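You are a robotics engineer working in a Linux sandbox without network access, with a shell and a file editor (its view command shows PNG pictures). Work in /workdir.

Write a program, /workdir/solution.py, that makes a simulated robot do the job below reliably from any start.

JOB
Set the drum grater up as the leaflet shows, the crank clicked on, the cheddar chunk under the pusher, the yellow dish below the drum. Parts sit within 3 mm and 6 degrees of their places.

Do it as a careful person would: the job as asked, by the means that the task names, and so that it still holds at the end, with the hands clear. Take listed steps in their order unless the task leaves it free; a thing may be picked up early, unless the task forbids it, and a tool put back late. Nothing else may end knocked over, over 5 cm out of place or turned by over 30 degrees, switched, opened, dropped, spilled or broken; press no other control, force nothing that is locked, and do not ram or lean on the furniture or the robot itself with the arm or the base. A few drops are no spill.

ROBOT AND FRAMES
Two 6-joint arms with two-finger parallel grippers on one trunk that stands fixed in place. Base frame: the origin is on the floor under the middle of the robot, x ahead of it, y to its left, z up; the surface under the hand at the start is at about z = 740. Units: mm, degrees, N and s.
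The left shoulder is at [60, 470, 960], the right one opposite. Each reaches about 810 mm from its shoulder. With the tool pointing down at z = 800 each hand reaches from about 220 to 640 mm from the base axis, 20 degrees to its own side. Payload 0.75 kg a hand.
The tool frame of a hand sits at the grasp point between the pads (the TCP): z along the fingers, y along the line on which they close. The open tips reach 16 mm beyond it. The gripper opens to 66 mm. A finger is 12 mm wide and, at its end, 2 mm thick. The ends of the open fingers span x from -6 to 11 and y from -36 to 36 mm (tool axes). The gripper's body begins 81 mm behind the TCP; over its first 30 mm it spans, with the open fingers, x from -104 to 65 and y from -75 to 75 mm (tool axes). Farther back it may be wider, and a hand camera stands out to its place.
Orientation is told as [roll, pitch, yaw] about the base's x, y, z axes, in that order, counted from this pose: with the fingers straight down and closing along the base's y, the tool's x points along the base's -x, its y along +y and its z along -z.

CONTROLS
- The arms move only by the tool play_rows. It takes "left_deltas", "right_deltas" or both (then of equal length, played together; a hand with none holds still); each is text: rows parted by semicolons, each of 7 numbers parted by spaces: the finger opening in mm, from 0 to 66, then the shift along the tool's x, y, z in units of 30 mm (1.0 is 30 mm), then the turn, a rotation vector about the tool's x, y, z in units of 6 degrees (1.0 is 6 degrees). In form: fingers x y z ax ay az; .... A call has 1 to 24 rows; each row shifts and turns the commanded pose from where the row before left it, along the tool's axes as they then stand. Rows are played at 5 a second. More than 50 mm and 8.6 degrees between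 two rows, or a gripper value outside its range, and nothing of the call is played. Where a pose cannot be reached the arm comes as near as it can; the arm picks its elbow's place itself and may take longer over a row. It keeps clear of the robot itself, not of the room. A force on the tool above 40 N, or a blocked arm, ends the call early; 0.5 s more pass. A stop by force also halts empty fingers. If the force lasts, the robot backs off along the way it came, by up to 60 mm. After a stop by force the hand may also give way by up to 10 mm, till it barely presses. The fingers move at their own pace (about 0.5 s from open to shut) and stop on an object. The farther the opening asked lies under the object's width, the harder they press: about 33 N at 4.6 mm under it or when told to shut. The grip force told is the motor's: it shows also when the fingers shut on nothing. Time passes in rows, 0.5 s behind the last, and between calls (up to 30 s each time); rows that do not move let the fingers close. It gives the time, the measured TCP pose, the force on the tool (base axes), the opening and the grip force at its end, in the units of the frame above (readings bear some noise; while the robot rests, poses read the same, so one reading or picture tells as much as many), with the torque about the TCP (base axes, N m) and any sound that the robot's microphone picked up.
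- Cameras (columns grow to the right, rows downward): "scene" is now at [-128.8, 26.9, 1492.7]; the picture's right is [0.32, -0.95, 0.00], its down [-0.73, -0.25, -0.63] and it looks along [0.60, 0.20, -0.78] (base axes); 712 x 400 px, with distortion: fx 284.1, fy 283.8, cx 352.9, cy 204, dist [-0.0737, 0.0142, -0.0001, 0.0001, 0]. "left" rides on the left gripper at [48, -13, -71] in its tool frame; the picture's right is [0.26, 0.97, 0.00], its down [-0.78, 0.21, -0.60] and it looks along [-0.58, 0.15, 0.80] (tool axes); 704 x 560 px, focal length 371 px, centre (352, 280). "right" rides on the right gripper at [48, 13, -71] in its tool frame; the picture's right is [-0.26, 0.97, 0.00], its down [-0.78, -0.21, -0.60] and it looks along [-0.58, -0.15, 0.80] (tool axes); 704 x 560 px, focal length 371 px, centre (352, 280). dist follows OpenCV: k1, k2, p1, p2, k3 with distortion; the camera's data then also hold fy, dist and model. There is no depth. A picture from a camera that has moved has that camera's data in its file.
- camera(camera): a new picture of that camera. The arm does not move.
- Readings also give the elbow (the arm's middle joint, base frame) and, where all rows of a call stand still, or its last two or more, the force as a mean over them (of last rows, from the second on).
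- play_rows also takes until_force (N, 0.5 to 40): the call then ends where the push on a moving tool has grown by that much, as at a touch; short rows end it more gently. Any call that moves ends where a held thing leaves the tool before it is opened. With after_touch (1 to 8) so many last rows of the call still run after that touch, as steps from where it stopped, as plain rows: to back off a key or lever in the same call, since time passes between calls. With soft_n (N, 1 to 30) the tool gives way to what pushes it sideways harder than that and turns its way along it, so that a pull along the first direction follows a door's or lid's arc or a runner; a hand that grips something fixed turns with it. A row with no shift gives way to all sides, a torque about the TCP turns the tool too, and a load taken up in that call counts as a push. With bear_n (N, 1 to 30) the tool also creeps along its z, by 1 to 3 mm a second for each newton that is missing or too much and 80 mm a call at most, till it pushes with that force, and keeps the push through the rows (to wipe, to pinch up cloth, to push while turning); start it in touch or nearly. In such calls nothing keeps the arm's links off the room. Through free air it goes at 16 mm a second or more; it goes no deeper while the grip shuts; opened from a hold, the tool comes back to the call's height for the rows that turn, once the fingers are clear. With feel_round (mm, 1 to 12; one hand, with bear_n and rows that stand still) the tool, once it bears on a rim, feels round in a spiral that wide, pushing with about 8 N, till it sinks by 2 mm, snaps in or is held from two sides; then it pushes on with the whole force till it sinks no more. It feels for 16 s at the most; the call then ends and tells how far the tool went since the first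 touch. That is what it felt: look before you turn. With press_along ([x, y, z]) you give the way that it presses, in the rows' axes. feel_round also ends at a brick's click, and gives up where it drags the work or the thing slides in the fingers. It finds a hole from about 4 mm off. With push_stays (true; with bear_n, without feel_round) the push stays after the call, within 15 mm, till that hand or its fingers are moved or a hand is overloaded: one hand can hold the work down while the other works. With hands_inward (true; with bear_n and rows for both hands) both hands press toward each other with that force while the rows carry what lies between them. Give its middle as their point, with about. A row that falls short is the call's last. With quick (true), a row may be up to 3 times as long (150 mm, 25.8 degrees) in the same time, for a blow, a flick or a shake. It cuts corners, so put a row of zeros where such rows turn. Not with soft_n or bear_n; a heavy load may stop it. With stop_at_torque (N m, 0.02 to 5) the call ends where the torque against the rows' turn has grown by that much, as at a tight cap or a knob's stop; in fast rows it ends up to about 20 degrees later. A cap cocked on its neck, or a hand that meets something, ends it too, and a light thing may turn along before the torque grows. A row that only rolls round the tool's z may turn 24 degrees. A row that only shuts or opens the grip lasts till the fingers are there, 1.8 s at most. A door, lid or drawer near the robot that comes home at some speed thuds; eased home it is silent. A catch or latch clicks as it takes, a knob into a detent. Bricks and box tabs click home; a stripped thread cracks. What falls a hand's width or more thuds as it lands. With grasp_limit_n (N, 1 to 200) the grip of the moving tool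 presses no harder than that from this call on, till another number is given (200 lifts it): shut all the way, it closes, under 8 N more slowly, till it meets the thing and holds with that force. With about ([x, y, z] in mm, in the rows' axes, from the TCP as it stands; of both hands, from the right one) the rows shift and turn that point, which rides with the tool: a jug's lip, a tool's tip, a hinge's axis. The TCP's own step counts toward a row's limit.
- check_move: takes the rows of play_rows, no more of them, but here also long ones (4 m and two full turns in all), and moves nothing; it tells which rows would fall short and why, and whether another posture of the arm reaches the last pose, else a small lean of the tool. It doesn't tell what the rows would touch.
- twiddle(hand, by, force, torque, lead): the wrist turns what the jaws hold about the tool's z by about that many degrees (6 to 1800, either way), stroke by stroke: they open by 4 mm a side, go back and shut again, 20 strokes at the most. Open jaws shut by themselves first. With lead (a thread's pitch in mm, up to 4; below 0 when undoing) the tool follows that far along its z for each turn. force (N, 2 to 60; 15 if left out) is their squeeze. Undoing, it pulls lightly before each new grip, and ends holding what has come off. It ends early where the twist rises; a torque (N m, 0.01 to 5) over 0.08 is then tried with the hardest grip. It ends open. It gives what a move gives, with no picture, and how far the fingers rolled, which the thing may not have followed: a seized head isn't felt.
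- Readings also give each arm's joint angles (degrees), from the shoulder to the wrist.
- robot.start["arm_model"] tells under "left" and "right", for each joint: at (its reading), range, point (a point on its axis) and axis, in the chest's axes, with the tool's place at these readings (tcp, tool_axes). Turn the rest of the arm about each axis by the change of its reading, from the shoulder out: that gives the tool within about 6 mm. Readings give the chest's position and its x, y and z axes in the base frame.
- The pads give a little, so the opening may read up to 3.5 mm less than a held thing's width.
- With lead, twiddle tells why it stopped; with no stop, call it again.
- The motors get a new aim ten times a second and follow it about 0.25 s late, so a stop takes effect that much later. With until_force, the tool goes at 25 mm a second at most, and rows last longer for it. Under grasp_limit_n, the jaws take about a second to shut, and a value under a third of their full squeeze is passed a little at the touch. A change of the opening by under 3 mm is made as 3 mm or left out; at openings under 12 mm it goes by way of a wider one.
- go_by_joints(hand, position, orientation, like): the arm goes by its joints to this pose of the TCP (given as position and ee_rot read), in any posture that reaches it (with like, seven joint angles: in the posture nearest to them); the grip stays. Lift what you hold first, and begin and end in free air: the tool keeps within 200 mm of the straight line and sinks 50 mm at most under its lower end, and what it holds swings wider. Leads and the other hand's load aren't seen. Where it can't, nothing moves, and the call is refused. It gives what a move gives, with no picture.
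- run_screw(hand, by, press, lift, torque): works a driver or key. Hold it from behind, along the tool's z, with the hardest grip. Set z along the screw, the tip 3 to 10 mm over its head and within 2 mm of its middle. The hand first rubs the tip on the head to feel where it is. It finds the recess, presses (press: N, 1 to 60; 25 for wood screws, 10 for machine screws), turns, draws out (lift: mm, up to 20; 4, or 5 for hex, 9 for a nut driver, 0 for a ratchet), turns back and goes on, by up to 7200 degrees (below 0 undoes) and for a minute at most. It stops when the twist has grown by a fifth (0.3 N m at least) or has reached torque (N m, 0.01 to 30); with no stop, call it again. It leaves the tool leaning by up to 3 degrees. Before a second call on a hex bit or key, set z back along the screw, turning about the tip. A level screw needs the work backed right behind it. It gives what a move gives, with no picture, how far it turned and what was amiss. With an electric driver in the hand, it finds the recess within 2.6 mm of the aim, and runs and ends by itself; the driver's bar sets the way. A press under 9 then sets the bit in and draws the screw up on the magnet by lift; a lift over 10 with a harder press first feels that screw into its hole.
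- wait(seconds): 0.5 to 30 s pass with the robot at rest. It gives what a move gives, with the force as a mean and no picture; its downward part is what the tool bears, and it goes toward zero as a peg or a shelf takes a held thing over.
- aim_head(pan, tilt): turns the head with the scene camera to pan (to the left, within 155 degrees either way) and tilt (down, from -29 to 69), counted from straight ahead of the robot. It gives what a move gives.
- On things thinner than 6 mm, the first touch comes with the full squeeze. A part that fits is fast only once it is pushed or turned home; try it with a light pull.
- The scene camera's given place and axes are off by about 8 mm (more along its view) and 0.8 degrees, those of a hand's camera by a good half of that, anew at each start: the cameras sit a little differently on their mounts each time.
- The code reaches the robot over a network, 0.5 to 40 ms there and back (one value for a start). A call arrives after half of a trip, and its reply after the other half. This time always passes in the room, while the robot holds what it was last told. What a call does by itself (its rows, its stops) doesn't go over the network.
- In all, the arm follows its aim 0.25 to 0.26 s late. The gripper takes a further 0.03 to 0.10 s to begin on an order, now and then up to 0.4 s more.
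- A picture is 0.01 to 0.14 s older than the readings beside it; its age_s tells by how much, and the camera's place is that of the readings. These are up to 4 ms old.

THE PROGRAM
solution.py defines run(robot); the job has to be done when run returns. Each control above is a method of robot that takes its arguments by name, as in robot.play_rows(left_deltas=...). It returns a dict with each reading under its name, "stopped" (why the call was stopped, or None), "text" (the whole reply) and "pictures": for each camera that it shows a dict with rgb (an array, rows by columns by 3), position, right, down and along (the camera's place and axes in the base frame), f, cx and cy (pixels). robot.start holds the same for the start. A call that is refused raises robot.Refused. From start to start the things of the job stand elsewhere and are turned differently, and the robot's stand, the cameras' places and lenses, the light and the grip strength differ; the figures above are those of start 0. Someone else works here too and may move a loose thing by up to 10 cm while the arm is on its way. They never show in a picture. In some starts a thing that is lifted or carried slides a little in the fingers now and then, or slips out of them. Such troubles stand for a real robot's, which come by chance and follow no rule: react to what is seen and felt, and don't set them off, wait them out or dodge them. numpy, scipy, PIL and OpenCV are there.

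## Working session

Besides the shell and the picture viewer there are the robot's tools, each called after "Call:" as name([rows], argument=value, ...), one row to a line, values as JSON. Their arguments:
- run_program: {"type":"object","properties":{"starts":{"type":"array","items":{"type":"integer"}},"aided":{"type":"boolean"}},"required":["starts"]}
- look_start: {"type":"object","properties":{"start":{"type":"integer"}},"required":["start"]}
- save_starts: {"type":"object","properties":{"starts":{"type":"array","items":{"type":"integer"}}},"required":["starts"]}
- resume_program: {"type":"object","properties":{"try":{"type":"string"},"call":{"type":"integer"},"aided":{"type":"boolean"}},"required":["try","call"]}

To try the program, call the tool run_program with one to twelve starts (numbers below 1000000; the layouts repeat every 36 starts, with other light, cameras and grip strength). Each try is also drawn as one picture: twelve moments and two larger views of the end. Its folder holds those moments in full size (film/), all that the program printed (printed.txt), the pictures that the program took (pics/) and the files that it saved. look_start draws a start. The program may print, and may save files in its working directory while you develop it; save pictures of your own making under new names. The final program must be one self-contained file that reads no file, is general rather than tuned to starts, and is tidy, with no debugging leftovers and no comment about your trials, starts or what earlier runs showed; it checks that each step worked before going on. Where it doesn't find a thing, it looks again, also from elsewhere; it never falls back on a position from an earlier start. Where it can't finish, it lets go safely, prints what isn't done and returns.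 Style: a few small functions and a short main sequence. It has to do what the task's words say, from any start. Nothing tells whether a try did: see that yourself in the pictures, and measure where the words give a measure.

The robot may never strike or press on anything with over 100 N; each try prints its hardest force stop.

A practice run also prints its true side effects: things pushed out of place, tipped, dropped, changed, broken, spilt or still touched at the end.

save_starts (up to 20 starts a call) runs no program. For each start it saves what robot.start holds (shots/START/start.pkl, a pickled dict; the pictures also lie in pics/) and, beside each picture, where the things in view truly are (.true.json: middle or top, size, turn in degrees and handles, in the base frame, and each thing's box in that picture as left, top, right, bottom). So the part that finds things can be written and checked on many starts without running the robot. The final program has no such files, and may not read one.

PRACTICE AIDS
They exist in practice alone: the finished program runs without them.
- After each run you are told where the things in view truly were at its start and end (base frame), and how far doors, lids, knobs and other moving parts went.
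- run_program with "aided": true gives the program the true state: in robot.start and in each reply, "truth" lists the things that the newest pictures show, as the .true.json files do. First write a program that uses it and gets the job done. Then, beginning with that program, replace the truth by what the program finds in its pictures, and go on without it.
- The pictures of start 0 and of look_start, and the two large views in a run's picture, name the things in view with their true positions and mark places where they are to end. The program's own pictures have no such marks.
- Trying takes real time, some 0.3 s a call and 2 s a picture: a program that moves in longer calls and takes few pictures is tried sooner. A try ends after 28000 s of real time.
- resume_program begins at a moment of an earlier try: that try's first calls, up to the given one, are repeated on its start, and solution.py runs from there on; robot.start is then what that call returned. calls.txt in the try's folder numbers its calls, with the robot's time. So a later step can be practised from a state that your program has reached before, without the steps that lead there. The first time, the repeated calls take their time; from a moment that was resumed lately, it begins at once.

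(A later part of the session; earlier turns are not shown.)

```bash
cd /workdir && cat src/g_*.py src/i_*.py src/j_*.py
```

```text
# -------------------------------------------------------------------------------------------------------------- finding

COLOURS = {  # mean and spread of a picture's tones, counted from those of the table
    "wood": ((-0.05, -0.02, 0), (0.3, 0.14, 0.03)), "any": ((-0.5, -0.1, -0.05), (0.8, 0.6, 0.25)),
    "teal": ((-0.3, -1.05, 0.25), (0.5, 0.35, 0.13)), "yellow": ((-0.15, 0.45, 0.27), (0.4, 0.25, 0.1)),
    "orange": ((-0.25, 0.6, 0.17), (0.5, 0.35, 0.1)), "white": ((0.15, -0.45, -0.055), (0.4, 0.25, 0.03)),
    "steel": ((-0.3, -0.13, -0.04), (0.3, 0.2, 0.035)), "clear": ((-0.3, -0.33, 0), (0.3, 0.17, 0.035))}
SIGHTS = (turn(z=137.508 * np.arange(200)) @ turn(y=np.degrees(np.arccos(np.linspace(-0.995, 0.995, 200)))))
CELL = 6
TOP_X, TOP_Y = np.arange(200, 860, CELL), np.arange(-420, 620, CELL)
TOP = grid(TOP_X, TOP_Y, TABLE)
IN_REACH = (TOP[:, 0] < 770) & (np.hypot(TOP[:, 0] - 60, np.abs(TOP[:, 1]) - 470) < 790)
FOUND = 0.5
SEARCH_ORDER = "base", "housing", "dish", "drum", "cheddar", "pusher", "column", "crank", "chute"


@cache
def aspects(name):
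    """For each line of sight to a part: points on its edges, their directions, points on its faces, their colours."""
    shape, found = SHAPES[name], []
    surface, faces = (values[:250] for values in shape.surface)
    colours = np.array([list(COLOURS).index(colour) for colour in shape.colours[faces]])
    for view in inv(shift(*shape.centre) @ SIGHTS @ shift(z=-300 - 3 * shape.radius)):
        points, directions = outline(shape, view, 120)
        edges = np.linspace(0, len(points) - 1, 44).astype(int)
        spots = np.resize(np.flatnonzero(~behind_faces(placed(view, surface), placed(view, shape.faces))), 20)
        found.append((points[edges], directions[edges], surface[spots], colours[spots]))
    return [np.array(values) for values in zip(*found)]


def turned_rests(name):
    """A part's rests at all the turns about the vertical in which it looks different."""
    poses = []
    for rest in rests_of(name):
        period = 360 / (rest[2, :3] @ SYMMETRIES[name][:, :3, :3] @ rest[2, :3] > 0.99).sum()
        count = round(period / min(700 / SHAPES[name].radius, 15))
        poses.append(turn(z=np.arange(count) * period / count) @ rest)
    return poses


def top_cells(points):
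    """Which of the places on the table's top lie under the points."""
    x, y = (np.clip(np.rint((points[..., k] - marks[0]) / CELL), 0, len(marks) - 1) for k, marks in enumerate((TOP_X, TOP_Y)))
    return (x * len(TOP_Y) + y).astype(int)


def pooled(results):
    """Weighted mean of the values from several views, drawn toward zero where few of them count."""
    return sum(values * weights for values, weights in results) / (sum(weights for _, weights in results) + 0.5)


def spread_out(points, costs, count, spacing):
    """The cheapest points that keep some distance from each other."""
    chosen = []
    while len(chosen) < count and np.isfinite(costs).any():
        chosen.append(points[np.argmin(costs)])
        costs = np.where(norm(points - chosen[-1], axis=1) < spacing, np.inf, costs)
    return np.reshape(chosen, (-1, 3))


def table_edge(wood, inward):
    """How far each place lies inside the straight edge, facing about this way, that best parts wood from the rest."""
    depths = turn(z=inward + np.arange(-6, 6.1, 0.5))[:, :3, 0] @ TOP.T
    order = np.argsort(-depths)
    angle, rank = np.unravel_index(wood[order].cumsum(1).argmax(), order.shape)
    return depths[angle] - depths[angle, order[angle, rank]]


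class View:
    """A picture of the table, with how well each pixel suits each colour and where the robot hides the table."""

    def __init__(self, world, picture):
        self.picture, eye = picture, inv(world.pose(picture.camera))
        self.open = np.ones((1, *picture.rgb.shape[:2]), np.uint8)
        for side in SIDES:
            if picture.camera.startswith(side):
                for face in picture.project(placed(world.pose(side, picture.camera), fingers(world.gaps[side], 2.5).faces)):
                    cv2.fillConvexPoly(self.open[0], face.astype(np.int32), 0)
                continue
            for ball, radius in zip(placed(eye, world.balls(side)), BALL_RADII + 8):
                if ball[2] > 2 * radius:
                    cv2.circle(self.open[0], picture.project(ball).astype(int).tolist(), int(radius * picture.f / ball[2]), 0, -1)
        middle = placed(eye, grid(np.arange(340, 640, 10), np.arange(-170, 360, 10), TABLE))
        wood = picture.read(picture.tones[None], 0, picture.project(middle[self.shows(middle)]))
        tones = picture.tones - np.median(wood if len(wood) > 20 else picture.tones.reshape(-1, 3), 0)
        odds = np.array([np.exp(-0.5 * cv2.transform(np.square((tones - np.float32(mean)) / np.float32(spread)), np.ones((1, 3))))
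                         / float(np.prod(spread)) for mean, spread in COLOURS.values()])
        odds[0] *= 3
        self.tints = odds / (odds[0] + odds[1] + odds * (np.arange(len(odds)) > 1)[:, None, None] + 1e-9)

    def shows(self, points, things=()):
        """Which points fall on pixels that show neither the robot nor the things, all in the camera's frame."""
        clear = self.open.copy() if things else self.open
        for name, view in things:
            corners = placed(view, SHAPES[name].corners)
            if corners[:, 2].min() > 20:
                hull = cv2.convexHull(self.picture.project(corners).astype(np.int32))
                cv2.fillConvexPoly(clear[0], hull, 0)
                cv2.polylines(clear[0], [hull], True, 0, 9)
        return self.picture.covers(points) & (self.picture.read(clear, 0, self.picture.project(points)) > 0)

    def blobs(self, name, points):
        """How much more the pixels at some points suit a part's colours than those round them."""
        tints = self.tints[[list(COLOURS).index(colour) for colour in set(SHAPES[name].colours)]].max(0)
        size = int(0.8 * SHAPES[name].radius * self.picture.f / np.median(points[:, 2]).clip(300))
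        contrast = cv2.blur(tints, (size, size)) - cv2.blur(tints, (4 * size, 4 * size))
        return self.picture.read(contrast[None], 0, self.picture.project(points))

    def likeness(self, name, views, nudges):
        """How well a thing's edges and colours match at each pose with each nudge, and the share of it that shows."""
        picture, centres = self.picture, placed(views, SHAPES[name].centre[None])
        sights = np.einsum("nab,na->nb", views[:, :3, :3], centres[:, 0])
        points, directions, spots, colours = (values[(sights @ SIGHTS[:, :3, 2].T).argmax(1)] for values in aspects(name))
        steps = picture.project(centres + nudges) - picture.project(centres)

        def matches(maps, layers, seen):
            shown = self.shows(seen)
            values = maps.take(picture.index(layers, picture.project(seen))[:, None]
                               + np.rint(steps).clip(-99, 99).astype(int) @ [[1], [picture.size[0]]], mode="clip")
            return (values @ shown[..., None])[..., 0] / (shown.sum(1, keepdims=True) + 1), shown.mean(1, keepdims=True)

        edges, share = matches(picture.edge_maps[1], edge_layers(picture.edge_pixels(views, points, directions)[1]),
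                               placed(views, points))
        return edges + 0.5 * matches(self.tints, colours, placed(views, spots))[0], share


class Survey:
    """Pictures of the table from several places, and the search for things in them."""

    def __init__(self, world, pictures, spots):
        self.world, self.spots, self.leaflets = world, spots, np.zeros((0, 4, 4))
        self.views = [View(world, picture) for picture in world.replay(pictures)]

    def eyes(self, count=None):
        """The first views, each with the room's pose in its camera."""
        pictures = self.world.replay([view.picture for view in self.views[:count]])
        return [(view, inv(self.world.pose(picture.camera))) for picture, view in zip(pictures, self.views)]

    def things(self, eye, but=()):
        """The known parts and the leaflets, each with its pose in a camera."""
        parts = [(name, eye @ self.world.pose(name)) for name in self.world.parts if name not in but]
        return parts + [("leaflet", eye @ pose) for pose in self.leaflets]

    def vacant(self, points, margin=5):
        """Which points lie neither under a leaflet nor behind it."""
        across, behind, _ = placed(inv(self.leaflets), points).T
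        return ((np.abs(across) > 210 + margin) | (behind < -margin)).all(-1)

    def track(self, world, name, count=None):
        """Fits a part to the first views and gives the mean quality, which is drawn down if few of them show it."""
        fits = [world.track(name, picture) for picture in world.replay([view.picture for view in self.views[:count]])]
        fits = [fit for fit in fits if fit is not None]
        return (sum(fits) + 0.15) / (len(fits) + 0.5)

    def guesses(self, name, eyes):
        """Poses on the table that are worth a trial: clear of known things, and where the colours stand out."""
        if name == "leaflet":
            feet = grid(np.arange(580, 820, 35), np.arange(-250, 900, 35), TABLE)
            return [shift(*feet[self.vacant(feet, 150)].T) @ turn(z=angle) for angle in np.arange(-130, -50, 2.5)]
        own = self.world.borne_by(name)
        taken, batches = Obstacles(self.world, own), []
        for rests in turned_rests(name):
            centres = TOP + [0, 0, placed(rests[0], SHAPES[name].centre[None])[0, 2]]
            hints = pooled([(view.blobs(name, seen := placed(eye, centres)), view.shows(seen, self.things(eye, own)))
                            for view, eye in eyes])
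            hints *= IN_REACH & self.vacant(TOP) & (taken.rough[taken.cells(centres)] > 12)
            batches += [shift(*spot) @ rests for spot in spread_out(TOP, -hints, self.spots, 22)]
        return batches

    def candidates(self, name, count):
        """A few unlike poses in which a thing matches the first views best."""
        eyes, shape, nudges = self.eyes(count), SHAPES[name], grid(*[np.arange(-15, 16, 5)] * 2, 0)
        poses, scores, best = [], [], []
        for batch in self.guesses(name, eyes):
            merit = pooled([view.likeness(name, eye @ batch, nudges @ eye[:3, :3].T) for view, eye in eyes])
            poses.append(shift(*nudges[merit.argmax(1)].T) @ batch)
            scores.append(merit.max(1))
        poses, scores, probes = np.concatenate(poses), np.concatenate(scores), shape.centre + 0.5 * shape.radius * np.eye(3)
        least = 0.8 * scores.max()
        while len(best) < 5 and scores.max() > least:
            best.append(poses[scores.argmax()])
            for twin in placed(best[-1] @ SYMMETRIES[name], probes):
                scores[norm(placed(poses, probes) - twin, axis=2).max(1) < 8 + 0.2 * shape.radius] = 0
        return best

    def locate(self, name, searched=None, checked=None, least=FOUND):
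        """A copy of the world with a thing added where it fits best, or None; so many views are searched and checked."""
        best, spread = None, 15 if searched else 4
        for pose in self.candidates(name, searched):
            trial = deepcopy(self.world)
            trial.add_part(name, pose, [1] * 6)
            trial.loosen(name, [spread, spread, 1, 1, 1, 5], shift(*placed(pose, SHAPES[name].centre[None])[0]))
            trial.stand(name)
            quality = self.track(trial, name, checked)
            if quality > least:
                best, least = trial, quality
        return best

    def find_leaflets(self):
        self.leaflets = self.leaflets[:0]
        while len(self.leaflets) < 2 and (found := self.locate("leaflet", 1, 1)):
            self.leaflets = np.r_[self.leaflets, [found.pose("leaflet")]]

    def map_table(self):
        """Notes how far each place is from the table's edge, and what stands on the table besides the parts."""
        world, heights = self.world, np.array([0, 7, 15, 23, 31])
        cells = TOP + np.outer(heights, [0, 0, 1])[:, None]
        shown = bare = 0
        for view, eye in self.eyes():
            picture, seen = view.picture, placed(eye, cells)
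            counts = view.shows(seen, self.things(eye))
            shown, bare = shown + counts, bare + (counts & (picture.read(view.tints, 0, picture.project(seen)) > 0.4))
        wood, (x, y, _) = bare[0] - 0.75 * shown[0], TOP.T
        world.margins = np.minimum(table_edge(wood * ((x < 360) & (np.abs(y - 80) < 230)), 0),
                                   table_edge(wood * ((y < -100) & (np.abs(x - 470) < 180)), 90))
        clutter = cells[1:][(shown[1:] >= 3) & (bare[1:] == 0) & (world.margins > 20)]
        world.fixtures = np.concatenate([clutter, *placed(self.leaflets, SHAPES["leaflet"].surface[0][::2])])

    def confirm(self, name):
        """Sees whether a part still is where it was, and learns from it if so."""
        trial = deepcopy(self.world)
        if trial.frames[name].parent == "room":
            trial.set_down(name)
        if there := self.track(trial, name) > FOUND:
            self.world.adopt(trial)
        return there

    def find_parts(self):
        """Confirms the known parts and searches for the others; gives those that are nowhere to be seen."""
        world = self.world
        self.find_leaflets()
        for name in SEARCH_ORDER:
            if name in world.parts and self.confirm(name):
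                continue
            seated = name in world.parts and world.frames[name].parent != "room"
            found = self.locate(name, None if world.parts else 1, least=FOUND + 0.08 * seated)
            if found:
                world.adopt(found)
            elif name == "base":
                return [name]
            elif name in world.loose:
                world.forget(name)
        self.find_leaflets()
        self.map_table()
        return [name for name in SEARCH_ORDER if name not in world.parts]


# ------------------------------------------------------------------------------------------------------------------ rig

FRICTION = np.array([0.3, 0.15, 0.42, 0.05, 0.08, 0.22])
LOAD_FRICTION = np.array([0, 0.48, 0, 0, 0, 0])
COMPLIANCE = np.array([0.45, 0.22, 0.25, 1.1, 0.46, 1.5]) / 1000
PARK = {side: np.array([-15 * sign, -5, 95, 0, 85, 0]) for side, sign in SIDES.items()}


class Arm:
    """Writes postures as rows whose commands lead each joint by its load and its friction."""

    def __init__(self, q):
        self.opening = OPEN
        self.rest_at(q)

    def rest_at(self, q, slack=False):
        self.goal, self.lead, self.aim = q, np.zeros(6), forward(q if slack else borne(q))

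    def row(self, q, relax=False, force=(0, 0, 0), point=(0, 0, 0)):
        """The row that leads to a posture, in which a point of the tool is to press with some force."""
        self.lead = np.zeros(6) if relax else np.clip(self.lead + (q - self.goal) / 0.1, -1, 1)
        friction = FRICTION + LOAD_FRICTION * np.abs(borne(q) - q)
        aim = forward(borne(q) + friction * self.lead + COMPLIANCE * torques(q, force, point))
        step = log6(inv(self.aim) @ aim) / [30, 30, 30, 6, 6, 6]
        self.goal, self.aim = q, aim
        return " ".join(f"{value:.5f}" for value in (self.opening, *step))


class Rig:
    """The robot's controls, kept in step with the world."""

    def __init__(self, robot):
        self.robot, self.world, self.grasps, self.clicked = robot, World(), {}, False
        self.read(robot.start)
        self.arms = {side: Arm(self.world.joints[side]) for side in SIDES}

    def read(self, reply):
        joints = {}
        for side in SIDES:
            roll, pitch, yaw = reply[f"{side}_ee_rot"]
            tool = shift(*reply[f"{side}_position"]) @ turn(z=yaw) @ turn(y=pitch) @ turn(x=roll) @ turn(y=180)
            joints[side] = inverse(inv(SHOULDERS[side]) @ tool)
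        self.world.set_arms(joints, {side: reply[f"{side}_finger_gap"] for side in SIDES})
        self.reply = reply
        self.clicked |= "snap" in reply["text"] or "click" in reply["text"]

    def held(self, name):
        """The grasp by which a part is held, or None."""
        return self.grasps.get(self.world.frames[name].parent)

    def picture(self, camera, shot=None):
        shot = shot or self.robot.camera(camera=camera)["pictures"][camera]
        if camera == "scene":
            self.world.frames["scene camera"].rest = axes(shot["right"], shot["down"], shot["along"], shot["position"])
        self.newest = Picture(f"{camera} camera", shot, self.world.joints, self.world.gaps)
        return self.newest

    def play(self, rows, **options):
        """Plays rows for one or both arms."""
        for first in range(0, len(next(iter(rows.values()))), 24):
            texts = {f"{side}_deltas": ";".join(lines[first:first + 24]) for side, lines in rows.items()}
            try:
                self.read(self.robot.play_rows(**texts, **options))
                fault = self.reply["stopped"] or ("out of reach" in self.reply["text"] and "a pose is out of reach")
            except self.robot.Refused as refusal:
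                fault = refusal
            if fault:
                for side in rows:
                    self.arms[side].rest_at(self.world.joints[side], slack=bool(self.reply["stopped"]))
                raise Trouble(fault)

    def follow(self, side, path, free=True):
        """Goes along the postures and stops; in free air, what the arm then falls short is made up by the next move."""
        arm = self.arms[side]
        self.play({side: [arm.row(q) for q in (*path, path[-1], path[-1])] + [arm.row(path[-1], relax=True)]})
        if free:
            arm.rest_at(self.world.joints[side])

    def travel(self, side, goal):
        gap = self.world.gaps[side] if self.world.held_by(side) else max(self.world.gaps[side], self.arms[side].opening)
        self.follow(side, spaced(route(self.world, side, goal, gap)))

    def line(self, side, tool, step):
        """Postures on the straight way from where an arm is told to be to a tool pose."""
        start = self.world.tool_at(side, self.arms[side].goal)
        distance, angle = apart(start, tool)
        count = int(max(distance, 3 * angle) / step) + 1
        path = self.world.joints_for(side, between(start, tool, np.arange(1, count + 1) / count))
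        if joint_room(path).min() < min(-3, joint_room(self.arms[side].goal) - 1):
            raise Trouble(f"the {side} arm cannot reach")
        return path

    def slide(self, side, tool, step=10, free=True):
        self.follow(side, self.line(side, tool, step), free)

    def settle(self, side, tool, within=0.7, tries=5):
        """Slides to a tool pose and corrects till the readings are that near."""
        for _ in range(tries):
            distance, angle = apart(self.world.pose(side), tool)
            if max(distance, angle) < within:
                return
            self.slide(side, tool)

    def grip(self, side, opening, **options):
        arm = self.arms[side]
        arm.opening = opening
        self.play({side: [arm.row(arm.goal) for _ in range(2)]}, **options)


# --------------------------------------------------------------------------------------------------------------- survey

OVERVIEWS = {"left": [[-46, -22, 129, 13, 65, 29], [-42, 25, 75, 2, 36, 124], [7, -4, 111, -34, 47, -148]],
             "right": [[32, 0, 94, 0, 88, -54], [53, 34, 56, -15, 51, -140], [2, 0, 120, 69, 48, 95]]}


def park(rig, *sides):
    for side in sorted(sides, key=lambda side: -rig.world.pose(side)[1, 3] * SIDES[side]):
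        if np.abs(rig.world.joints[side] - PARK[side]).max() > 5:
            rig.travel(side, PARK[side])


def clear_posture(world, side, q, scatter):
    """A posture well clear of everything, as near to q as may be after scattering it by so many degrees."""
    spreads = np.linspace(scatter, scatter + 10, 200)[:, None] * [1, 0.7, 0.7, 2, 1.3, 4]
    options = q + spreads * RANDOM.standard_normal(spreads.shape)
    room = Obstacles(world, (), other(side)).clearance(world.balls(side, options, OPEN), BALL_ROOM)
    return options[np.argmax(np.minimum(room, 20) * (joint_room(options) > 8))]


def overview(rig, scatter):
    """Pictures of the whole table from the head and from above with both hands."""
    park(rig, *SIDES)
    rig.read(rig.robot.aim_head(pan=4 + RANDOM.uniform(-scatter, scatter), tilt=50))
    pictures = [rig.picture("scene")]
    for side, postures in OVERVIEWS.items():
        rig.arms[side].opening = OPEN
        for q in postures:
            rig.travel(side, clear_posture(rig.world, side, q, scatter))
            pictures.append(rig.picture(side))
        park(rig, side)
    return pictures


def survey(rig):
    """Finds all parts, looking again from other places for those that it misses."""
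    for scatter in (0, 6, 9):
        missing = Survey(rig.world, overview(rig, scatter), 20 + 5 * scatter).find_parts()
        if not missing:
            return
    raise Trouble(f"cannot find the {' and the '.join(missing)}")
```

```bash
cd /workdir && cat src/h_*.py
```

```text
# ------------------------------------------------------------------------------------------------------------- planning

STANDOFF = 55
MIDDLE = np.array([360, 0, TABLE])
DECK_EDGE = np.array([182, 838])
BALL_ROOM = 1.2 * BALL_RADII + 1.5
STRAIN_ZONE = np.array([20, 20, 45, 90, 35, 30])


def other(side):
    return "right" if side == "left" else "left"


class Obstacles:
    """What an arm has to keep clear of: the things on the table, ghosts of parts where they will be, and the other arm.

    That arm counts where it is and at the tool poses in sweep.
    """
    CORNER, CELL, CELLS = np.array([160, -480, TABLE]), 8, np.array([84, 140, 48])

    def __init__(self, world, without=(), arm=None, sweep=(), ghosts=()):
        things = [*((name, world.pose(name)) for name in world.parts if name not in without), *ghosts]
        clouds = [placed(pose, SHAPES[name].surface[0]) for name, pose in things]
        self.tree = cKDTree(np.concatenate(clouds + [world.fixtures]), balanced_tree=False)
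        empty = np.ones(self.CELLS, bool)
        empty[self.cells(self.tree.data)] = False
        self.rough = self.CELL * distance_transform_edt(empty)
        self.arm = [] if arm is None else world.balls(arm, world.joints_for(arm, np.array([world.pose(arm), *sweep])))

    def cells(self, points):
        return tuple(np.moveaxis(np.clip(np.rint((points - self.CORNER) / self.CELL), 0, self.CELLS - 1).astype(int), -1, 0))

    def clearance(self, centres, radii):
        """Least free distance of each set of balls."""
        deck = norm(np.maximum(centres[..., ::2] - DECK_EDGE, 0), axis=-1)
        free = np.minimum(deck, centres[..., 2] - TABLE + 0.14 * radii)
        for balls in self.arm:
            free = np.minimum(free, (cdist(centres.reshape(-1, 3), balls) - BALL_ROOM - 10).min(1).reshape(free.shape))
        things = self.rough[self.cells(centres)]
        near = (things < np.minimum(radii + 16, 36)) & (np.minimum(free, things) - radii > -12).all(-1, keepdims=True)
        things[near] = self.tree.query(centres[near], eps=0.05)[0]
        return (np.minimum(free, things) - radii).min(-1)


def strain(q):
    """Cost of a posture, which grows toward the joint limits."""
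    room = np.minimum(q - JOINT_LIMITS[0], JOINT_LIMITS[1] - q)
    return np.where(room.min(-1) < 6, np.inf, 3 * (np.maximum(1 - room / STRAIN_ZONE, 0) ** 2).sum(-1))


def spaced(corners, pace=1.0):
    """Postures along straight joint moves from corner to corner, a row apart, slower at both ends."""
    dense = np.concatenate([np.linspace(a, b, 12)[:-1] for a, b in zip(corners, corners[1:])] + [corners[-1:]])
    tools = forward(dense)
    travel, swing = apart(tools[:-1], tools[1:])
    rows = np.r_[0, np.cumsum(np.max([travel / 30, swing / 6, np.abs(np.diff(dense, axis=0)).max(1) / 7], 0) / pace + 1e-6)]
    speeds = np.ones(int(rows[-1]) + 2)
    speeds[[0, -1]] = 0.5
    marks = speeds.cumsum() / speeds.sum() * rows[-1]
    return np.column_stack([np.interp(marks, rows, joint) for joint in dense.T])


def route(world, side, goal, gap):
    """Corners of a free way through joint space for an arm and what it holds."""
    start, load = world.joints[side], world.held_by(side)
    obstacles = Obstacles(world, [load], other(side))
    cargo = np.zeros((0, 3)) if load is None else placed(world.pose(load, side), SHAPES[load].surface[0][:80])
    radii = np.r_[BALL_ROOM, np.full(len(cargo), 5)]

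    def free(q):
        return obstacles.clearance(np.concatenate([world.balls(side, q, gap), placed(world.tool_at(side, q), cargo)], -2), radii)

    def cost(corners):
        path = spaced(corners, 0.6)
        room, low = free(path), np.clip(TABLE + 150 - world.tool_at(side, path)[:, 2, 3], 0, 40) * (load is None)
        least = np.interp(np.arange(len(path)), [3, 8], [tight[0], 0])
        if (room < np.minimum(least, np.interp(np.arange(len(path))[::-1], [3, 8], [tight[1], 0]))).any():
            return np.inf
        return len(room) + (np.maximum(25 - room, 0) ** 2 + low).sum() / 30

    def raised(q, height):
        return np.clip(world.joints_for(side, shift(z=height) @ world.tool_at(side, q)), *(JOINT_LIMITS + [[5], [-5]]))

    tight = np.minimum(free(np.array([start, goal])) - 1, 0)
    if tight[1] < -12:
        raise Stuck(f"no room for the {side} arm")
    ways = [[start, goal]] + [[start, raised((start + goal) / 2, height), goal] for height in (50, 120)]
    ways += [[start, raised(start, up), raised(goal, down), goal] for up in (1, 60, 140) for down in (1, 60, 140)]
    for scatter in (10, 20, 35):
        costs = [cost(np.array(way)) for way in ways]
        if min(costs) < np.inf:
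            return np.array(ways[np.argmin(costs)])
        ways = [[start, *(raised(q + RANDOM.normal(0, scatter, 6) * [1, 1, 1, 2, 1, 2], 60) for q in (start, goal)), goal]
                for _ in range(60)]
    raise Stuck(f"no free way for the {side} arm")


def viewpoint(world, side, points, distance, unlike=(), sweep=()):
    """A posture from which a hand's camera sees most of the points, across the lines of sight given in unlike."""
    count, target, camera = 6000, points.mean(0), f"{side} camera"
    bearing, roll = RANDOM.uniform(0, 360, (2, count))
    slant, reach = RANDOM.uniform(100, 170, count), distance * 2.4 ** RANDOM.uniform(0, 1, count)
    eyes = shift(*target) @ turn(z=bearing) @ turn(y=slant) @ shift(z=-reach) @ turn(z=roll) @ turn(x=-19)
    q = world.joints_for(side, eyes @ world.pose(side, camera))
    costs = strain(q) / 3 + 2 * reach / distance + norm(q - world.joints[side], axis=1) / 150
    costs += sum(2.5 * (unit(target - eyes[:, :3, 3]) @ sight) ** 2 for sight in unlike)
    order = np.argsort(costs)[:min(1200, np.isfinite(costs).sum())]
    order = order[Obstacles(world, (), other(side), sweep).clearance(world.balls(side, q[order]), BALL_ROOM) > 12][:40]
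    if not len(order):
        raise Trouble(f"no viewpoint for the {side} camera")
    shown = [world.unhidden(placed(inv(eyes[k]), points), camera, eye=eyes[k]).mean() for k in order]
    return q[order[np.argmin(costs[order] - 3 * np.array(shown) / (max(shown) + 1e-6))]]


@dataclass
class Grasp:
    """Tool poses in a part's frame, each with the width between the pads, a cost and whether it will do for seating.

    A grasp with a skew stands at that angle to the part's faces, and the part turns to suit the shutting fingers.
    """
    pose: np.ndarray
    width: np.ndarray
    cost: np.ndarray
    seats: np.ndarray
    skew: np.ndarray

    def __getitem__(self, index):
        return Grasp(*(values[index] for values in vars(self).values()))

    @property
    def opening(self):
        return np.minimum(self.width + 16 + 0.6 * np.abs(self.skew), OPEN)


def joined(grasps):
    return Grasp(*map(np.concatenate, zip(*(vars(some).values() for some in grasps))))


def approaches(pinches):
    """All ways to come at the pinches."""
    angles, flips = (values.ravel() for values in np.meshgrid(np.arange(0, 360, 15), [0, 180]))
    return joined(Grasp(pinch.frame @ turn(y=angles) @ turn(z=flips) @ shift(-3, 0, pinch.tip - 16),
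                        *(np.full(len(angles), value) for value in (pinch.width, pinch.cost, pinch.seats, 0)))
                  for pinch in pinches)


def clear_of(name, grasps):
    """Those of the grasps that leave the open fingers clear of the part."""
    tree = cKDTree(SHAPES[name].surface[0])
    balls = placed(grasps.pose @ shift(z=-np.arange(0, 50, 6))[:, None], hand_balls(grasps.opening))
    return grasps[(tree.query(balls)[0] - 1.1 * BALL_RADII[:balls.shape[-2]]).min((0, 2)) > 1.5]


@cache
def grasps_of(name):
    return clear_of(name, approaches(PINCHES[name]))


def stretched_grasps(name, pose):
    """Grasps for an arm that has to stretch: less deep, or swung about the vertical."""
    grasps = approaches(PINCHES[name])
    tools = pose @ grasps.pose
    upright = np.flatnonzero((np.abs(tools[:, 2, 1]) < 0.2) & (tools[:, 2, 2] < -0.2))
    index, skews, short = grid(upright, [-28, -14, 0, 14, 28], [0, 4]).T
    some, tools = grasps[index.astype(int)], tools[index.astype(int)]
    pads = shift(*(tools @ PADS)[:, :3, 3].T)
    swung = inv(pose) @ pads @ turn(z=skews) @ inv(pads) @ tools @ shift(z=-short)
    return clear_of(name, Grasp(swung, some.width, some.cost + np.abs(skews) / 7 + short / 2, skews > np.inf, skews))


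def grasp_costs(world, obstacles, grasps, poses, lift=UP):
    """Cost for each hand, pose of a part and grasp, where the hand can come at the part and carry it off by lift."""
    tools = poses[:, None] @ grasps.pose
    costs = np.full((len(SIDES), *tools.shape[:2]), np.inf)
    level = np.nonzero(tools[..., 2, 2] < 0.1)
    tools = tools[level]
    stations = np.array([tools, tools @ shift(z=-STANDOFF), shift(*lift) @ tools, tools @ shift(z=-15)])
    for side, side_costs in zip(SIDES, costs):
        q = world.joints_for(side, stations)
        effort = strain(q).max(0) + np.where(np.abs(q - q[0]).max((0, 2)) > 40, np.inf, 0)
        fine = np.isfinite(effort)
        where, room = tuple(index[fine] for index in level), np.full(fine.sum(), 50.0)
        for posture in q[:, fine]:
            free = room > 0
            balls = world.balls(side, posture[free], grasps.opening[where[1][free]])[:, :-5]
            room[free] = np.minimum(room[free], obstacles.clearance(balls, BALL_ROOM[:-5]))
        side_costs[where] = np.where(room > 0, effort[fine] + np.maximum(1 - room / 12, 0) ** 2, np.inf)
    return costs + grasps.cost / 2


def first_grasps(world, name, obstacles, held):
    """A part's grasps and their costs for each hand where it is; if it is held, by that grasp alone."""
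    grasps, pose = grasps_of(name), world.pose(name)
    if held is None:
        costs = grasp_costs(world, obstacles, grasps, pose[None], world.way_out(name))[:, 0]
        if costs.min() > 3 and world.frames[name].parent == "room":
            grasps = joined([grasps, stretched_grasps(name, pose)])
            costs = grasp_costs(world, obstacles, grasps, pose[None], world.way_out(name))[:, 0]
        return grasps, costs
    side = world.frames[name].parent
    grasps = joined([replace(held, pose=world.pose(side, name))[None], grasps])
    costs = np.full((len(SIDES), len(grasps.cost)), np.inf)
    costs[list(SIDES).index(side), 0] = 0
    return grasps, costs


def stopovers(world, name, obstacles, count, place_costs):
    """Poses, spread over the cheapest places on the table, in which a part can be put down, and a cost for each."""
    shape = SHAPES[name]
    room = np.minimum(obstacles.rough[obstacles.cells(TOP[:, None] + np.outer([15, 50], [0, 0, 1]))].min(1), world.margins + 15)
    costs = place_costs + (70 - np.minimum(room, 70)) / 18
    spots = spread_out(TOP, np.where(room < 0.45 * shape.radius + 15, np.inf, costs), count, 50)
    rests = (rests_of(name)[:, None] @ SYMMETRIES[name][:1 if name == "drum" else None]).reshape(-1, 4, 4)
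    rests = rests[np.sort(np.unique(rests[:, 2, :3].round(1) + 0, axis=0, return_index=True)[1])]
    same = rests[:, 2, :3] @ world.pose(name)[2, :3] > 0.7
    turns = turn(z=np.arange(0, 360, 12 if name == "drum" else 24) + RANDOM.uniform(0, 24, (len(spots), 1)))
    poses = shift(*spots.T)[:, None, None] @ turns[:, :, None] @ rests
    points = placed(poses, shape.surface[0][:100])
    free = np.minimum(obstacles.rough[obstacles.cells(points)], world.margins[top_cells(points)] + 5).min(-1) > 18
    costs = np.where(same | (rests[:, 2, 2] > 0.99), 0, 3) + 0.07 * np.arange(len(spots))[:, None, None]
    return poses[free], np.broadcast_to(costs, free.shape)[free]


@dataclass
class Move:
    """One hand takes a part by a grasp and brings it to one of some poses."""
    side: str
    grasp: Grasp
    pose: np.ndarray
    index: int


def cheapest(costs, grasps, poses, name):
    """The move with the least of the costs, which are given for each hand, pose and grasp."""
    if np.isinf(costs.min(initial=np.inf)):
        raise Stuck(f"no way to take the {name} and bring it there")
    side, index, grasp = np.unravel_index(costs.argmin(), costs.shape)
    return Move(list(SIDES)[side], grasps[grasp], poses[index], index)


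def plan_transfer(world, name, goals, entry, goal_costs, held=None):
    """The first move of the cheapest series that brings a part to one of the goals, which come first among the poses."""
    around = Obstacles(world, [name])
    grasps, pick = first_grasps(world, name, around, held)
    direct = np.full((len(SIDES), len(goals), len(grasps.cost)), np.inf)
    direct[..., grasps.seats] = grasp_costs(world, around, grasps[grasps.seats], goals, entry) + goal_costs[..., None]
    if (pick + direct.min(1)).min() < direct.min() + 5:
        return cheapest(pick[:, None] + direct, grasps, goals, name)
    for spots, tries in ((10, 80), (24, 250)):
        luck = RANDOM.uniform(0, 3, len(grasps.cost))
        some = np.unique([np.argsort(cost + luck)[:tries] for cost in (pick.min(0), direct.min((0, 1)), grasps.cost)])
        stops, stop_costs = stopovers(world, name, around, spots, norm(TOP - MIDDLE, axis=1) / 110)
        at_stops, ends = grasp_costs(world, around, grasps[some], stops), direct[..., some]
        for _ in range(3):
            onward = (at_stops + ends.min(1)[:, None]).min((0, 2)) + stop_costs + 3
            ends = np.concatenate([direct[..., some], at_stops + onward[:, None]], 1)
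        costs = pick[:, None, some] + ends
        if costs.min() < np.inf or np.isinf(pick.min() + direct.min()):
            break
    return cheapest(costs, grasps[some], np.r_[goals, stops], name)


def plan_aside(world, name, ghosts, held=None):
    """The move that puts a part down away from the middle, clear of the ghosts, and in reach once these are real."""
    grasps, pick = first_grasps(world, name, Obstacles(world, [name]), held)
    some = np.argsort(pick.min(0) + RANDOM.uniform(0, 1, len(grasps.cost)))[:min(60, np.isfinite(pick).any(0).sum())]
    later = Obstacles(world, [name] * (held is not None), ghosts=ghosts)
    places = np.maximum(200 - norm(TOP - MIDDLE, axis=1), 0) / 50 + norm(TOP - world.pose(name)[:3, 3], axis=1) / 200
    for spots in (16, 60):
        stops, stop_costs = stopovers(world, name, later, spots, places + np.maximum(TOP[:, 0] - 560, 0) / 30)
        costs = pick[:, None, some] + grasp_costs(world, later, grasps[some], stops) + stop_costs[:, None]
        if costs.min(initial=np.inf) < np.inf:
            break
    return cheapest(costs, grasps[some], stops, name)


def plan_guide(world, name, grasps, ways, way_costs, arm=None):
    """The best hand, but for arm, and grasp to lead a part, without lifting it, through the poses of one of the ways."""
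    obstacles = Obstacles(world, world.borne_by(name) + [world.held_by(arm)], arm)
    costs = grasp_costs(world, obstacles, grasps, ways.reshape(-1, 4, 4), np.zeros(3))
    costs[[side == arm for side in SIDES]] = np.inf
    return cheapest(costs.reshape(len(SIDES), *ways.shape[:2], -1).max(2) + way_costs[:, None], grasps, ways[:, -1], name)
```

```bash
cd /workdir && cat src/k_*.py src/l_*.py
```

```text
# --------------------------------------------------------------------------------------------------------------- skills

GRIP = {"cheddar": 4}
SEEN = 0.45


def look(rig, camera, *first):
    """Takes a picture and fits all parts to it; gives the quality of each fit."""
    picture = rig.picture(camera)
    return {name: rig.world.track(name, picture) for name in dict.fromkeys([*first, *rig.world.parts])}


def watch(rig, side, points, *names, unlike=(), sweep=()):
    """Looks at some points with a free hand, from other sides too, till it has made out the named parts."""
    unlike, missing = list(unlike), set(names)
    rig.arms[side].opening = OPEN
    for _ in range(3):
        rig.travel(side, viewpoint(rig.world, side, points, 150, unlike, sweep))
        fits = look(rig, side, *names)
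        missing -= {name for name in names if (fits[name] or 0) >= SEEN}
        if not missing:
            return
        unlike.append(rig.world.sight(side, points))
    raise Trouble(f"cannot make out the {' and the '.join(missing)}")


def read_turn(rig, name, points, unlike):
    """Looks closely at the points that tell a part's look-alike poses apart, till one of these leads clearly."""
    world, pictures, unlike = rig.world, [], list(unlike)
    side = "left" if points[:, 1].mean() + 3 * (points[:, 1].mean() - world.points(name, 100)[:, 1].mean()) > 0 else "right"
    park(rig, other(side))
    for _ in range(3):
        watch(rig, side, points, name if name in world.loose else SEATS[name].host, unlike=unlike)
        pictures.append(rig.newest)
        if world.best_turn(name, pictures) > 15:
            break
        unlike.append(world.sight(side, points))
    world.loosen(name, [0.5, 0.5, 1.5, 0, 0, 3])
    for picture in world.replay(pictures):
        world.track(name, picture)


def pinch(rig, name, side, grasp, force=None):
    """Comes at a part and shuts the fingers on it."""
    world = rig.world
    rig.arms[side].opening = grasp.opening
    rig.travel(side, world.joints_for(side, world.pose(name) @ grasp.pose @ shift(z=-STANDOFF)))
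    if name in world.loose:
        world.set_down(name)
    for distance in (22, 8):
        quality = look(rig, side, name)[name]
        if quality is not None and quality < SEEN - 0.05:
            raise Trouble(f"the {name} is not where it was")
        rig.grasps[side] = grasp
        rig.slide(side, world.pose(name) @ grasp.pose @ shift(z=-distance))
    rig.settle(side, world.pose(name) @ grasp.pose, 1.5, 3)
    rig.grip(side, 0, grasp_limit_n=force or GRIP.get(name, 200))
    if not -6 < world.gaps[side] - grasp.width < 3 + 0.5 * abs(grasp.skew):
        raise Trouble(f"the fingers missed the {name}")


def withdraw(rig, side):
    rig.grip(side, rig.grasps.pop(side).opening)
    rig.slide(side, rig.world.pose(side) @ shift(z=-STANDOFF))


def check_hold(rig, side):
    """Finds out how a part now sits in the fingers; gives whether that is still much as before."""
    world, name = rig.world, rig.world.held_by(side)
    if world.gaps[side] < rig.grasps[side].width / 3:
        world.forget(name)
        raise Trouble(f"the {name} slipped out")
    before, picture = world.pose(side, name) @ PADS, rig.picture(side)
    best, least = None, SEEN
    for slide in (1, 4, 8, 8):
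        trial = deepcopy(world)
        trial.loosen(name, [slide, 0.2, slide, 0.5, 2.5 * slide, 0.5], world.pose(side) @ PADS)
        quality = trial.track(name, picture)
        if quality is None and slide == 1:
            return True
        if (quality or 0) > least:
            best, least = trial, quality + 0.08
        if least > 0.9:
            break
    if best is None:
        raise Trouble(f"cannot see how the {name} sits in the fingers")
    world.adopt(best)
    return max(apart(world.pose(side, name) @ PADS, before)) < 5


def pick(rig, name, side, grasp):
    """Takes a part up; gives whether it sits in the fingers as planned."""
    world, lift = rig.world, rig.world.way_out(name)
    park(rig, other(side))
    pinch(rig, name, side, grasp)
    world.take(name, side, grasp)
    rig.slide(side, shift(*lift) @ world.pose(side))
    return check_hold(rig, side) and not grasp.skew


def carry(rig, side, pose):
    """Brings the held part to a pose; gives whether it has stayed put in the fingers."""
    if other(side) not in rig.grasps:
        park(rig, other(side))
    rig.travel(side, rig.world.joints_for(side, rig.world.tool_for(side, pose)))
    return check_hold(rig, side)


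def put_down(rig, side, pose):
    world, name = rig.world, rig.world.held_by(side)
    if not carry(rig, side, shift(*UP) @ pose):
        raise Trouble(f"the {name} slid in the fingers")
    rig.slide(side, world.tool_for(side, shift(z=7) @ pose))
    rig.slide(side, world.tool_for(side, shift(z=-1) @ pose), 3, free=False)
    world.set_down(name)
    withdraw(rig, side)
    look(rig, side, name)


def set_aside(rig, name, ghosts):
    """Puts a part, held or not, where it is out of the way and easy to take."""
    move = plan_aside(rig.world, name, ghosts, rig.held(name))
    if not rig.held(name) and not pick(rig, name, move.side, move.grasp):
        move = plan_aside(rig.world, name, ghosts, rig.held(name))
    put_down(rig, move.side, move.pose)


def fetch(rig, name, sides=SIDES):
    """Brings a part before its seat with one of these hands, taking it anew on the table as often as needed."""
    world, seat = rig.world, SEATS[name]
    poses = seat_poses(name, seat)
    for _ in range(8):
        host, held = world.pose(seat.host), rig.held(name)
        off = apart((host @ poses)[:, None], stack_on(world.pose("base"))[name] @ SYMMETRIES[name])[1].min(1)
        costs = np.minimum(off / 5, 2) + np.array([[0 if side in sides else np.inf] for side in SIDES])
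        move = plan_transfer(world, name, host @ poses, host[:3, :3] @ seat.entry, costs, held)
        if not held and not pick(rig, name, move.side, move.grasp):
            continue
        if move.index >= len(poses):
            put_down(rig, move.side, move.pose)
        elif carry(rig, move.side, world.pose(seat.host) @ shift(*seat.entry) @ poses[move.index]):
            return Fitting(rig, name, move.side, replace(seat, pose=poses[move.index]))
    raise Trouble(f"cannot get a good hold of the {name}")


@dataclass
class Fitting:
    """A part in a hand, on its way into its seat; as its backing, the other hand may hold the host against it."""
    rig: Rig
    name: str
    side: str
    seat: Seat
    backing: "Fitting" = None

    def tool(self, gap, aside=0):
        """Where the tool is when the part is that far out of its seat."""
        world, seat = self.rig.world, self.seat
        offsets = np.multiply.outer(gap, seat.out) + aside
        return world.tool_for(self.side, world.pose(seat.host) @ shift(*offsets.T) @ seat.pose)

    def gap(self):
        return (self.rig.world.pose(self.name, self.seat.host) - self.seat.pose)[:3, 3] @ self.seat.out

    def mouth(self):
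        """Points on the part and on its host where the two are nearest."""
        ours, theirs = (self.rig.world.points(name, 1500) for name in (self.name, self.seat.host))
        distances = cdist(ours, theirs)
        return np.r_[ours[np.argsort(distances.min(1))[:60]], theirs[np.argsort(distances.min(0))[:60]]]

    def line_up(self):
        """Holds the part just short of its seat and looks at both with both hands."""
        rig, names = self.rig, (self.seat.host, self.name)
        rig.slide(self.side, self.tool(self.seat.depth + 9))
        points, home = self.mouth(), self.tool(0)
        watch(rig, other(self.side), points, *names, unlike=[rig.world.sight(self.side, points)],
              sweep=[home, home @ shift(z=-STANDOFF)])
        look(rig, self.side, *names)

    def row(self, q, push, aside=0, relax=False):
        """The row to a posture in which the hand pushes the part's leading end toward its seat, and aside."""
        world, seat = self.rig.world, self.seat
        force = world.pose(seat.host)[:3, :3] @ (aside - np.multiply(push, seat.out))
        tip = world.pose(self.name, self.side) @ shift(z=110 * (self.name == "drum"))
        return self.rig.arms[self.side].row(q, relax, force, tip[:3, 3])

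    def brace(self, pushes):
        return [self.row(self.rig.arms[self.side].goal, push, relax=True) for push in pushes]

    def stroke(self, end, force):
        """Moves the part in to this gap; with a force, it also presses on and feels round in a spiral."""
        spread = np.r_[np.zeros(4), np.linspace(0.2, 1, 16 if force else 0), np.zeros(3)]
        rows = np.arange(len(spread))
        phase, pushes = RANDOM.uniform(0, 7) + 1.1 * rows, force * np.interp(rows, [2, 6, 21, 22], [0, 1, 1, 0.4])
        spiral = np.c_[np.cos(phase), np.sin(phase), 0 * phase] @ self.seat.pose[:3, :3].T * spread[:, None]
        path = self.rig.world.joints_for(self.side, self.tool(np.interp(rows, [-1, 3], [self.gap(), end]), 2.5 * spiral))
        lines = {self.side: list(map(self.row, path, pushes, 0.25 * force * spiral, rows == rows[-1]))}
        if self.backing:
            lines[self.backing.side] = self.backing.brace(pushes * (rows < rows[-1]))
        self.rig.play(lines)

    def work_in(self):
        """Goes in stroke by stroke till the part is home or stuck; gives the gap that is left."""
        rig, depth, stalls = self.rig, self.seat.depth, 0
        rig.slide(self.side, self.tool(depth + 2.5), 2.5)
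        rig.settle(self.side, self.tool(depth + 2.5), 1, 3)
        while (before := self.gap()) > (2 if stalls else 1) and stalls < 3 and not rig.clicked:
            self.stroke(max(before - 5, -1), (0, 2.5, 5)[stalls])
            gained = before - self.gap()
            stalls = 0 if gained > 3 else stalls + (gained < 1.2 or not stalls)
        check_hold(rig, self.side)
        return self.gap()

    def draw_out(self):
        self.rig.slide(self.side, self.tool(self.seat.depth + 9), 3, free=False)
        self.rig.world.shake()

    def insert(self, within=2.5):
        """Works the part in; where it catches, draws it out and takes a new look."""
        rig, helper = self.rig, other(self.side)
        rig.clicked = False
        for attempt in range(8):
            if attempt % 2 or (attempt and self.backing):
                for camera in (helper, self.side):
                    look(rig, camera, self.seat.host, self.name)
            elif attempt:
                self.line_up()
            if self.work_in() < within or rig.clicked:
                return
            self.draw_out()
        raise Trouble(f"the {self.name} does not go in")

    def let_go(self):
        self.rig.world.shake()
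        self.rig.world.seat(self.name, self.seat if len(self.seat.spins) > 1 else SEATS[self.name])
        withdraw(self.rig, self.side)


def check_seat(rig, name, side):
    """Sees, with the other hand and with the one that has let it go, that a part sits in its seat."""
    world, host = rig.world, SEATS[name].host
    world.loosen(name, [0, 0, 4, 0, 0, 0])
    fits = [look(rig, camera, host, name)[name] or 0 for camera in (other(side), side)]
    if max(fits) < SEEN + 0.1 or not world.sits(name):
        world.loosen(name, [0, 0, 2, 0, 0, 0])
        watch(rig, side, world.points(name, 100), host, name, unlike=[world.pose(name)[:3, 2]] * 3)
    if not world.sits(name):
        raise Trouble(f"the {name} does not sit right")


# ----------------------------------------------------------------------------------------------------------------- site

FOOTPRINT = SHAPES["base"].corners[SHAPES["base"].corners[:, 2] == 0]


def shaft_side(base):
    """The hand on whose side the drum's shaft will stand out."""
    return "left" if base[1, 0] > 0 else "right"


def ghosts_before(name, base):
    """The parts that the grater consists of when it is this part's turn."""
    stack = list(stack_on(base).items())
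    return stack[:[part for part, _ in stack].index(name)]


def site_cost(world, base):
    """How hard the hardest of the steps that are left would be with the base at this pose."""
    stack, worst, shaft = stack_on(base), 0, list(SIDES).index(shaft_side(base))
    for name in world.undone:
        grasps, entry = grasps_of(name), stack[SEATS[name].host][:3, :3] @ SEATS[name].entry
        obstacles = Obstacles(world, world.parts, ghosts=ghosts_before(name, base))
        costs = grasp_costs(world, obstacles, grasps[grasps.seats], stack[name][None], entry).min((1, 2))
        worst = max(worst, {"crank": costs[shaft], "drum": costs[1 - shaft]}.get(name, costs.min()))
    return worst


def choose_way(world):
    """Poses that lead the base by a short way to a site where both hands can work well; just its own if that will do."""
    now = world.pose("base")
    if site_cost(world, now) < 2.5:
        return now[None]
    yaw, shares = np.degrees(np.arctan2(now[1, 0], now[0, 0])), np.linspace(0, 1, 9)
    fixtures, ways = cKDTree(world.fixtures), []
    parts = {name: cKDTree(world.points(name, 200)[:, :2]) for name in world.loose}
    edge = MIDDLE[0] - world.margins[top_cells(MIDDLE)]
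    for x, y, heading in grid(np.arange(edge + 175, 541, 25), [-40, -10, 20, 50], [-105, -90, -75, 75, 90, 105]):
        step = (shift(x, y) @ turn(z=heading) @ shift(-40) - now)[:2, 3]
        swing = (heading - yaw + 180) % 360 - 180
        for power in (1, 2.5):
            way = shift(*np.outer(step, 1 - (1 - shares) ** power)) @ now @ turn(z=swing * shares ** power)
            feet = placed(way, FOOTPRINT)
            room = np.minimum(fixtures.query(feet)[0], world.margins[top_cells(feet)]).min(1)
            if room.min() >= min(20, room[0] - 1):
                met = sum(tree.query(feet[..., :2])[0].min() < 25 for tree in parts.values())
                ways.append((norm(step) / 100 + abs(swing) / 60 + met + abs(abs(heading) - 90) / 40, way))
    tried = []
    for _, way in sorted(ways, key=lambda entry: entry[0])[:24]:
        tried.append((site_cost(world, way[-1]), way))
        if tried[-1][0] < 1.8:
            break
    return min(tried, key=lambda entry: entry[0], default=(0, now[None]))[1]


def in_the_way(world, name, way):
    """Whether a part lies where the base passes or the grater grows, or will be hard to reach behind that."""
    ghosts = ghosts_before(name, way[-1])
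    swept = np.concatenate([placed(pose, SHAPES[part].surface[0][:1500]) for part, pose in ghosts[1:] + [("base", at) for at in way]])
    if len(way) > 1 and cKDTree(swept).query(world.points(name, 300))[0].min() < 20:
        return True
    now, later = (first_grasps(world, name, obstacles, None)[1].min()
                  for obstacles in (Obstacles(world, [name]), Obstacles(world, world.parts, ghosts=ghosts)))
    return later > now + 1.5


def drag(rig, way):
    """Pinches the base, low down, by its socket or its ring and leads it over the table, as far along the way as one hold allows."""
    world, stops = rig.world, np.arange(1, len(way))
    grasps, costs = first_grasps(world, "base", Obstacles(world, ["base"]), None)
    ways = way[np.minimum(np.arange(len(way)), stops[:, None])]
    move = plan_guide(world, "base", grasps[np.isfinite(costs).any(0)], ways, -1.5 * stops)
    park(rig, other(move.side))
    grasp = replace(move.grasp, pose=shift(z=-3.5) @ move.grasp.pose)
    pinch(rig, "base", move.side, grasp)
    world.take("base", move.side, grasp)
    rig.follow(move.side, spaced(world.joints_for(move.side, way[:stops[move.index] + 1] @ grasp.pose), 0.25))
    release_base(rig, move.side)
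    watch(rig, move.side, world.points("base", 100), "base")


def release_base(rig, side):
    rig.follow(side, [rig.world.joints[side]])
    rig.world.attach("base", "room")
    rig.world.loosen("base", [4, 4, 4, 4, 4, 8])
    rig.world.stand("base")
    withdraw(rig, side)


def make_room(rig, ghosts, names):
    """Sets aside the first of these parts that a hand can take; gives its name."""
    for name in names:
        try:
            set_aside(rig, name, ghosts)
            return name
        except Stuck as stuck:
            if rig.grasps:
                raise Trouble(stuck) from stuck
    raise Stuck("cannot make room")


def neighbours(world, places, but=()):
    """The loose parts near some places, the nearest first."""
    distances = {name: cdist(world.points(name, 50), places).min() for name in world.loose if name not in but}
    return [name for name in sorted(distances, key=distances.get) if distances[name] < 170]


def prepare(rig):
    """Brings the base to a good site, and the parts that would be in the way or out of reach to better places."""
    world, way, moved = rig.world, choose_way(rig.world), []
    for _ in range(20):
        ghosts = [*stack_on(way[-1]).items(), *(("base", pose) for pose in way)]
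        blockers = [name for name in world.loose if name not in moved and in_the_way(world, name, way)]
        if not blockers and len(way) == 1:
            return
        try:
            if blockers:
                moved.append(make_room(rig, ghosts, blockers))
            else:
                drag(rig, way)
                way, moved = choose_way(world), []
        except Stuck:
            places = [world.points(name, 50).mean(0) for name in blockers or ["base"]]
            moved.append(make_room(rig, ghosts, neighbours(world, places, moved + blockers)))
    raise Trouble("cannot bring the base to a good site")
```

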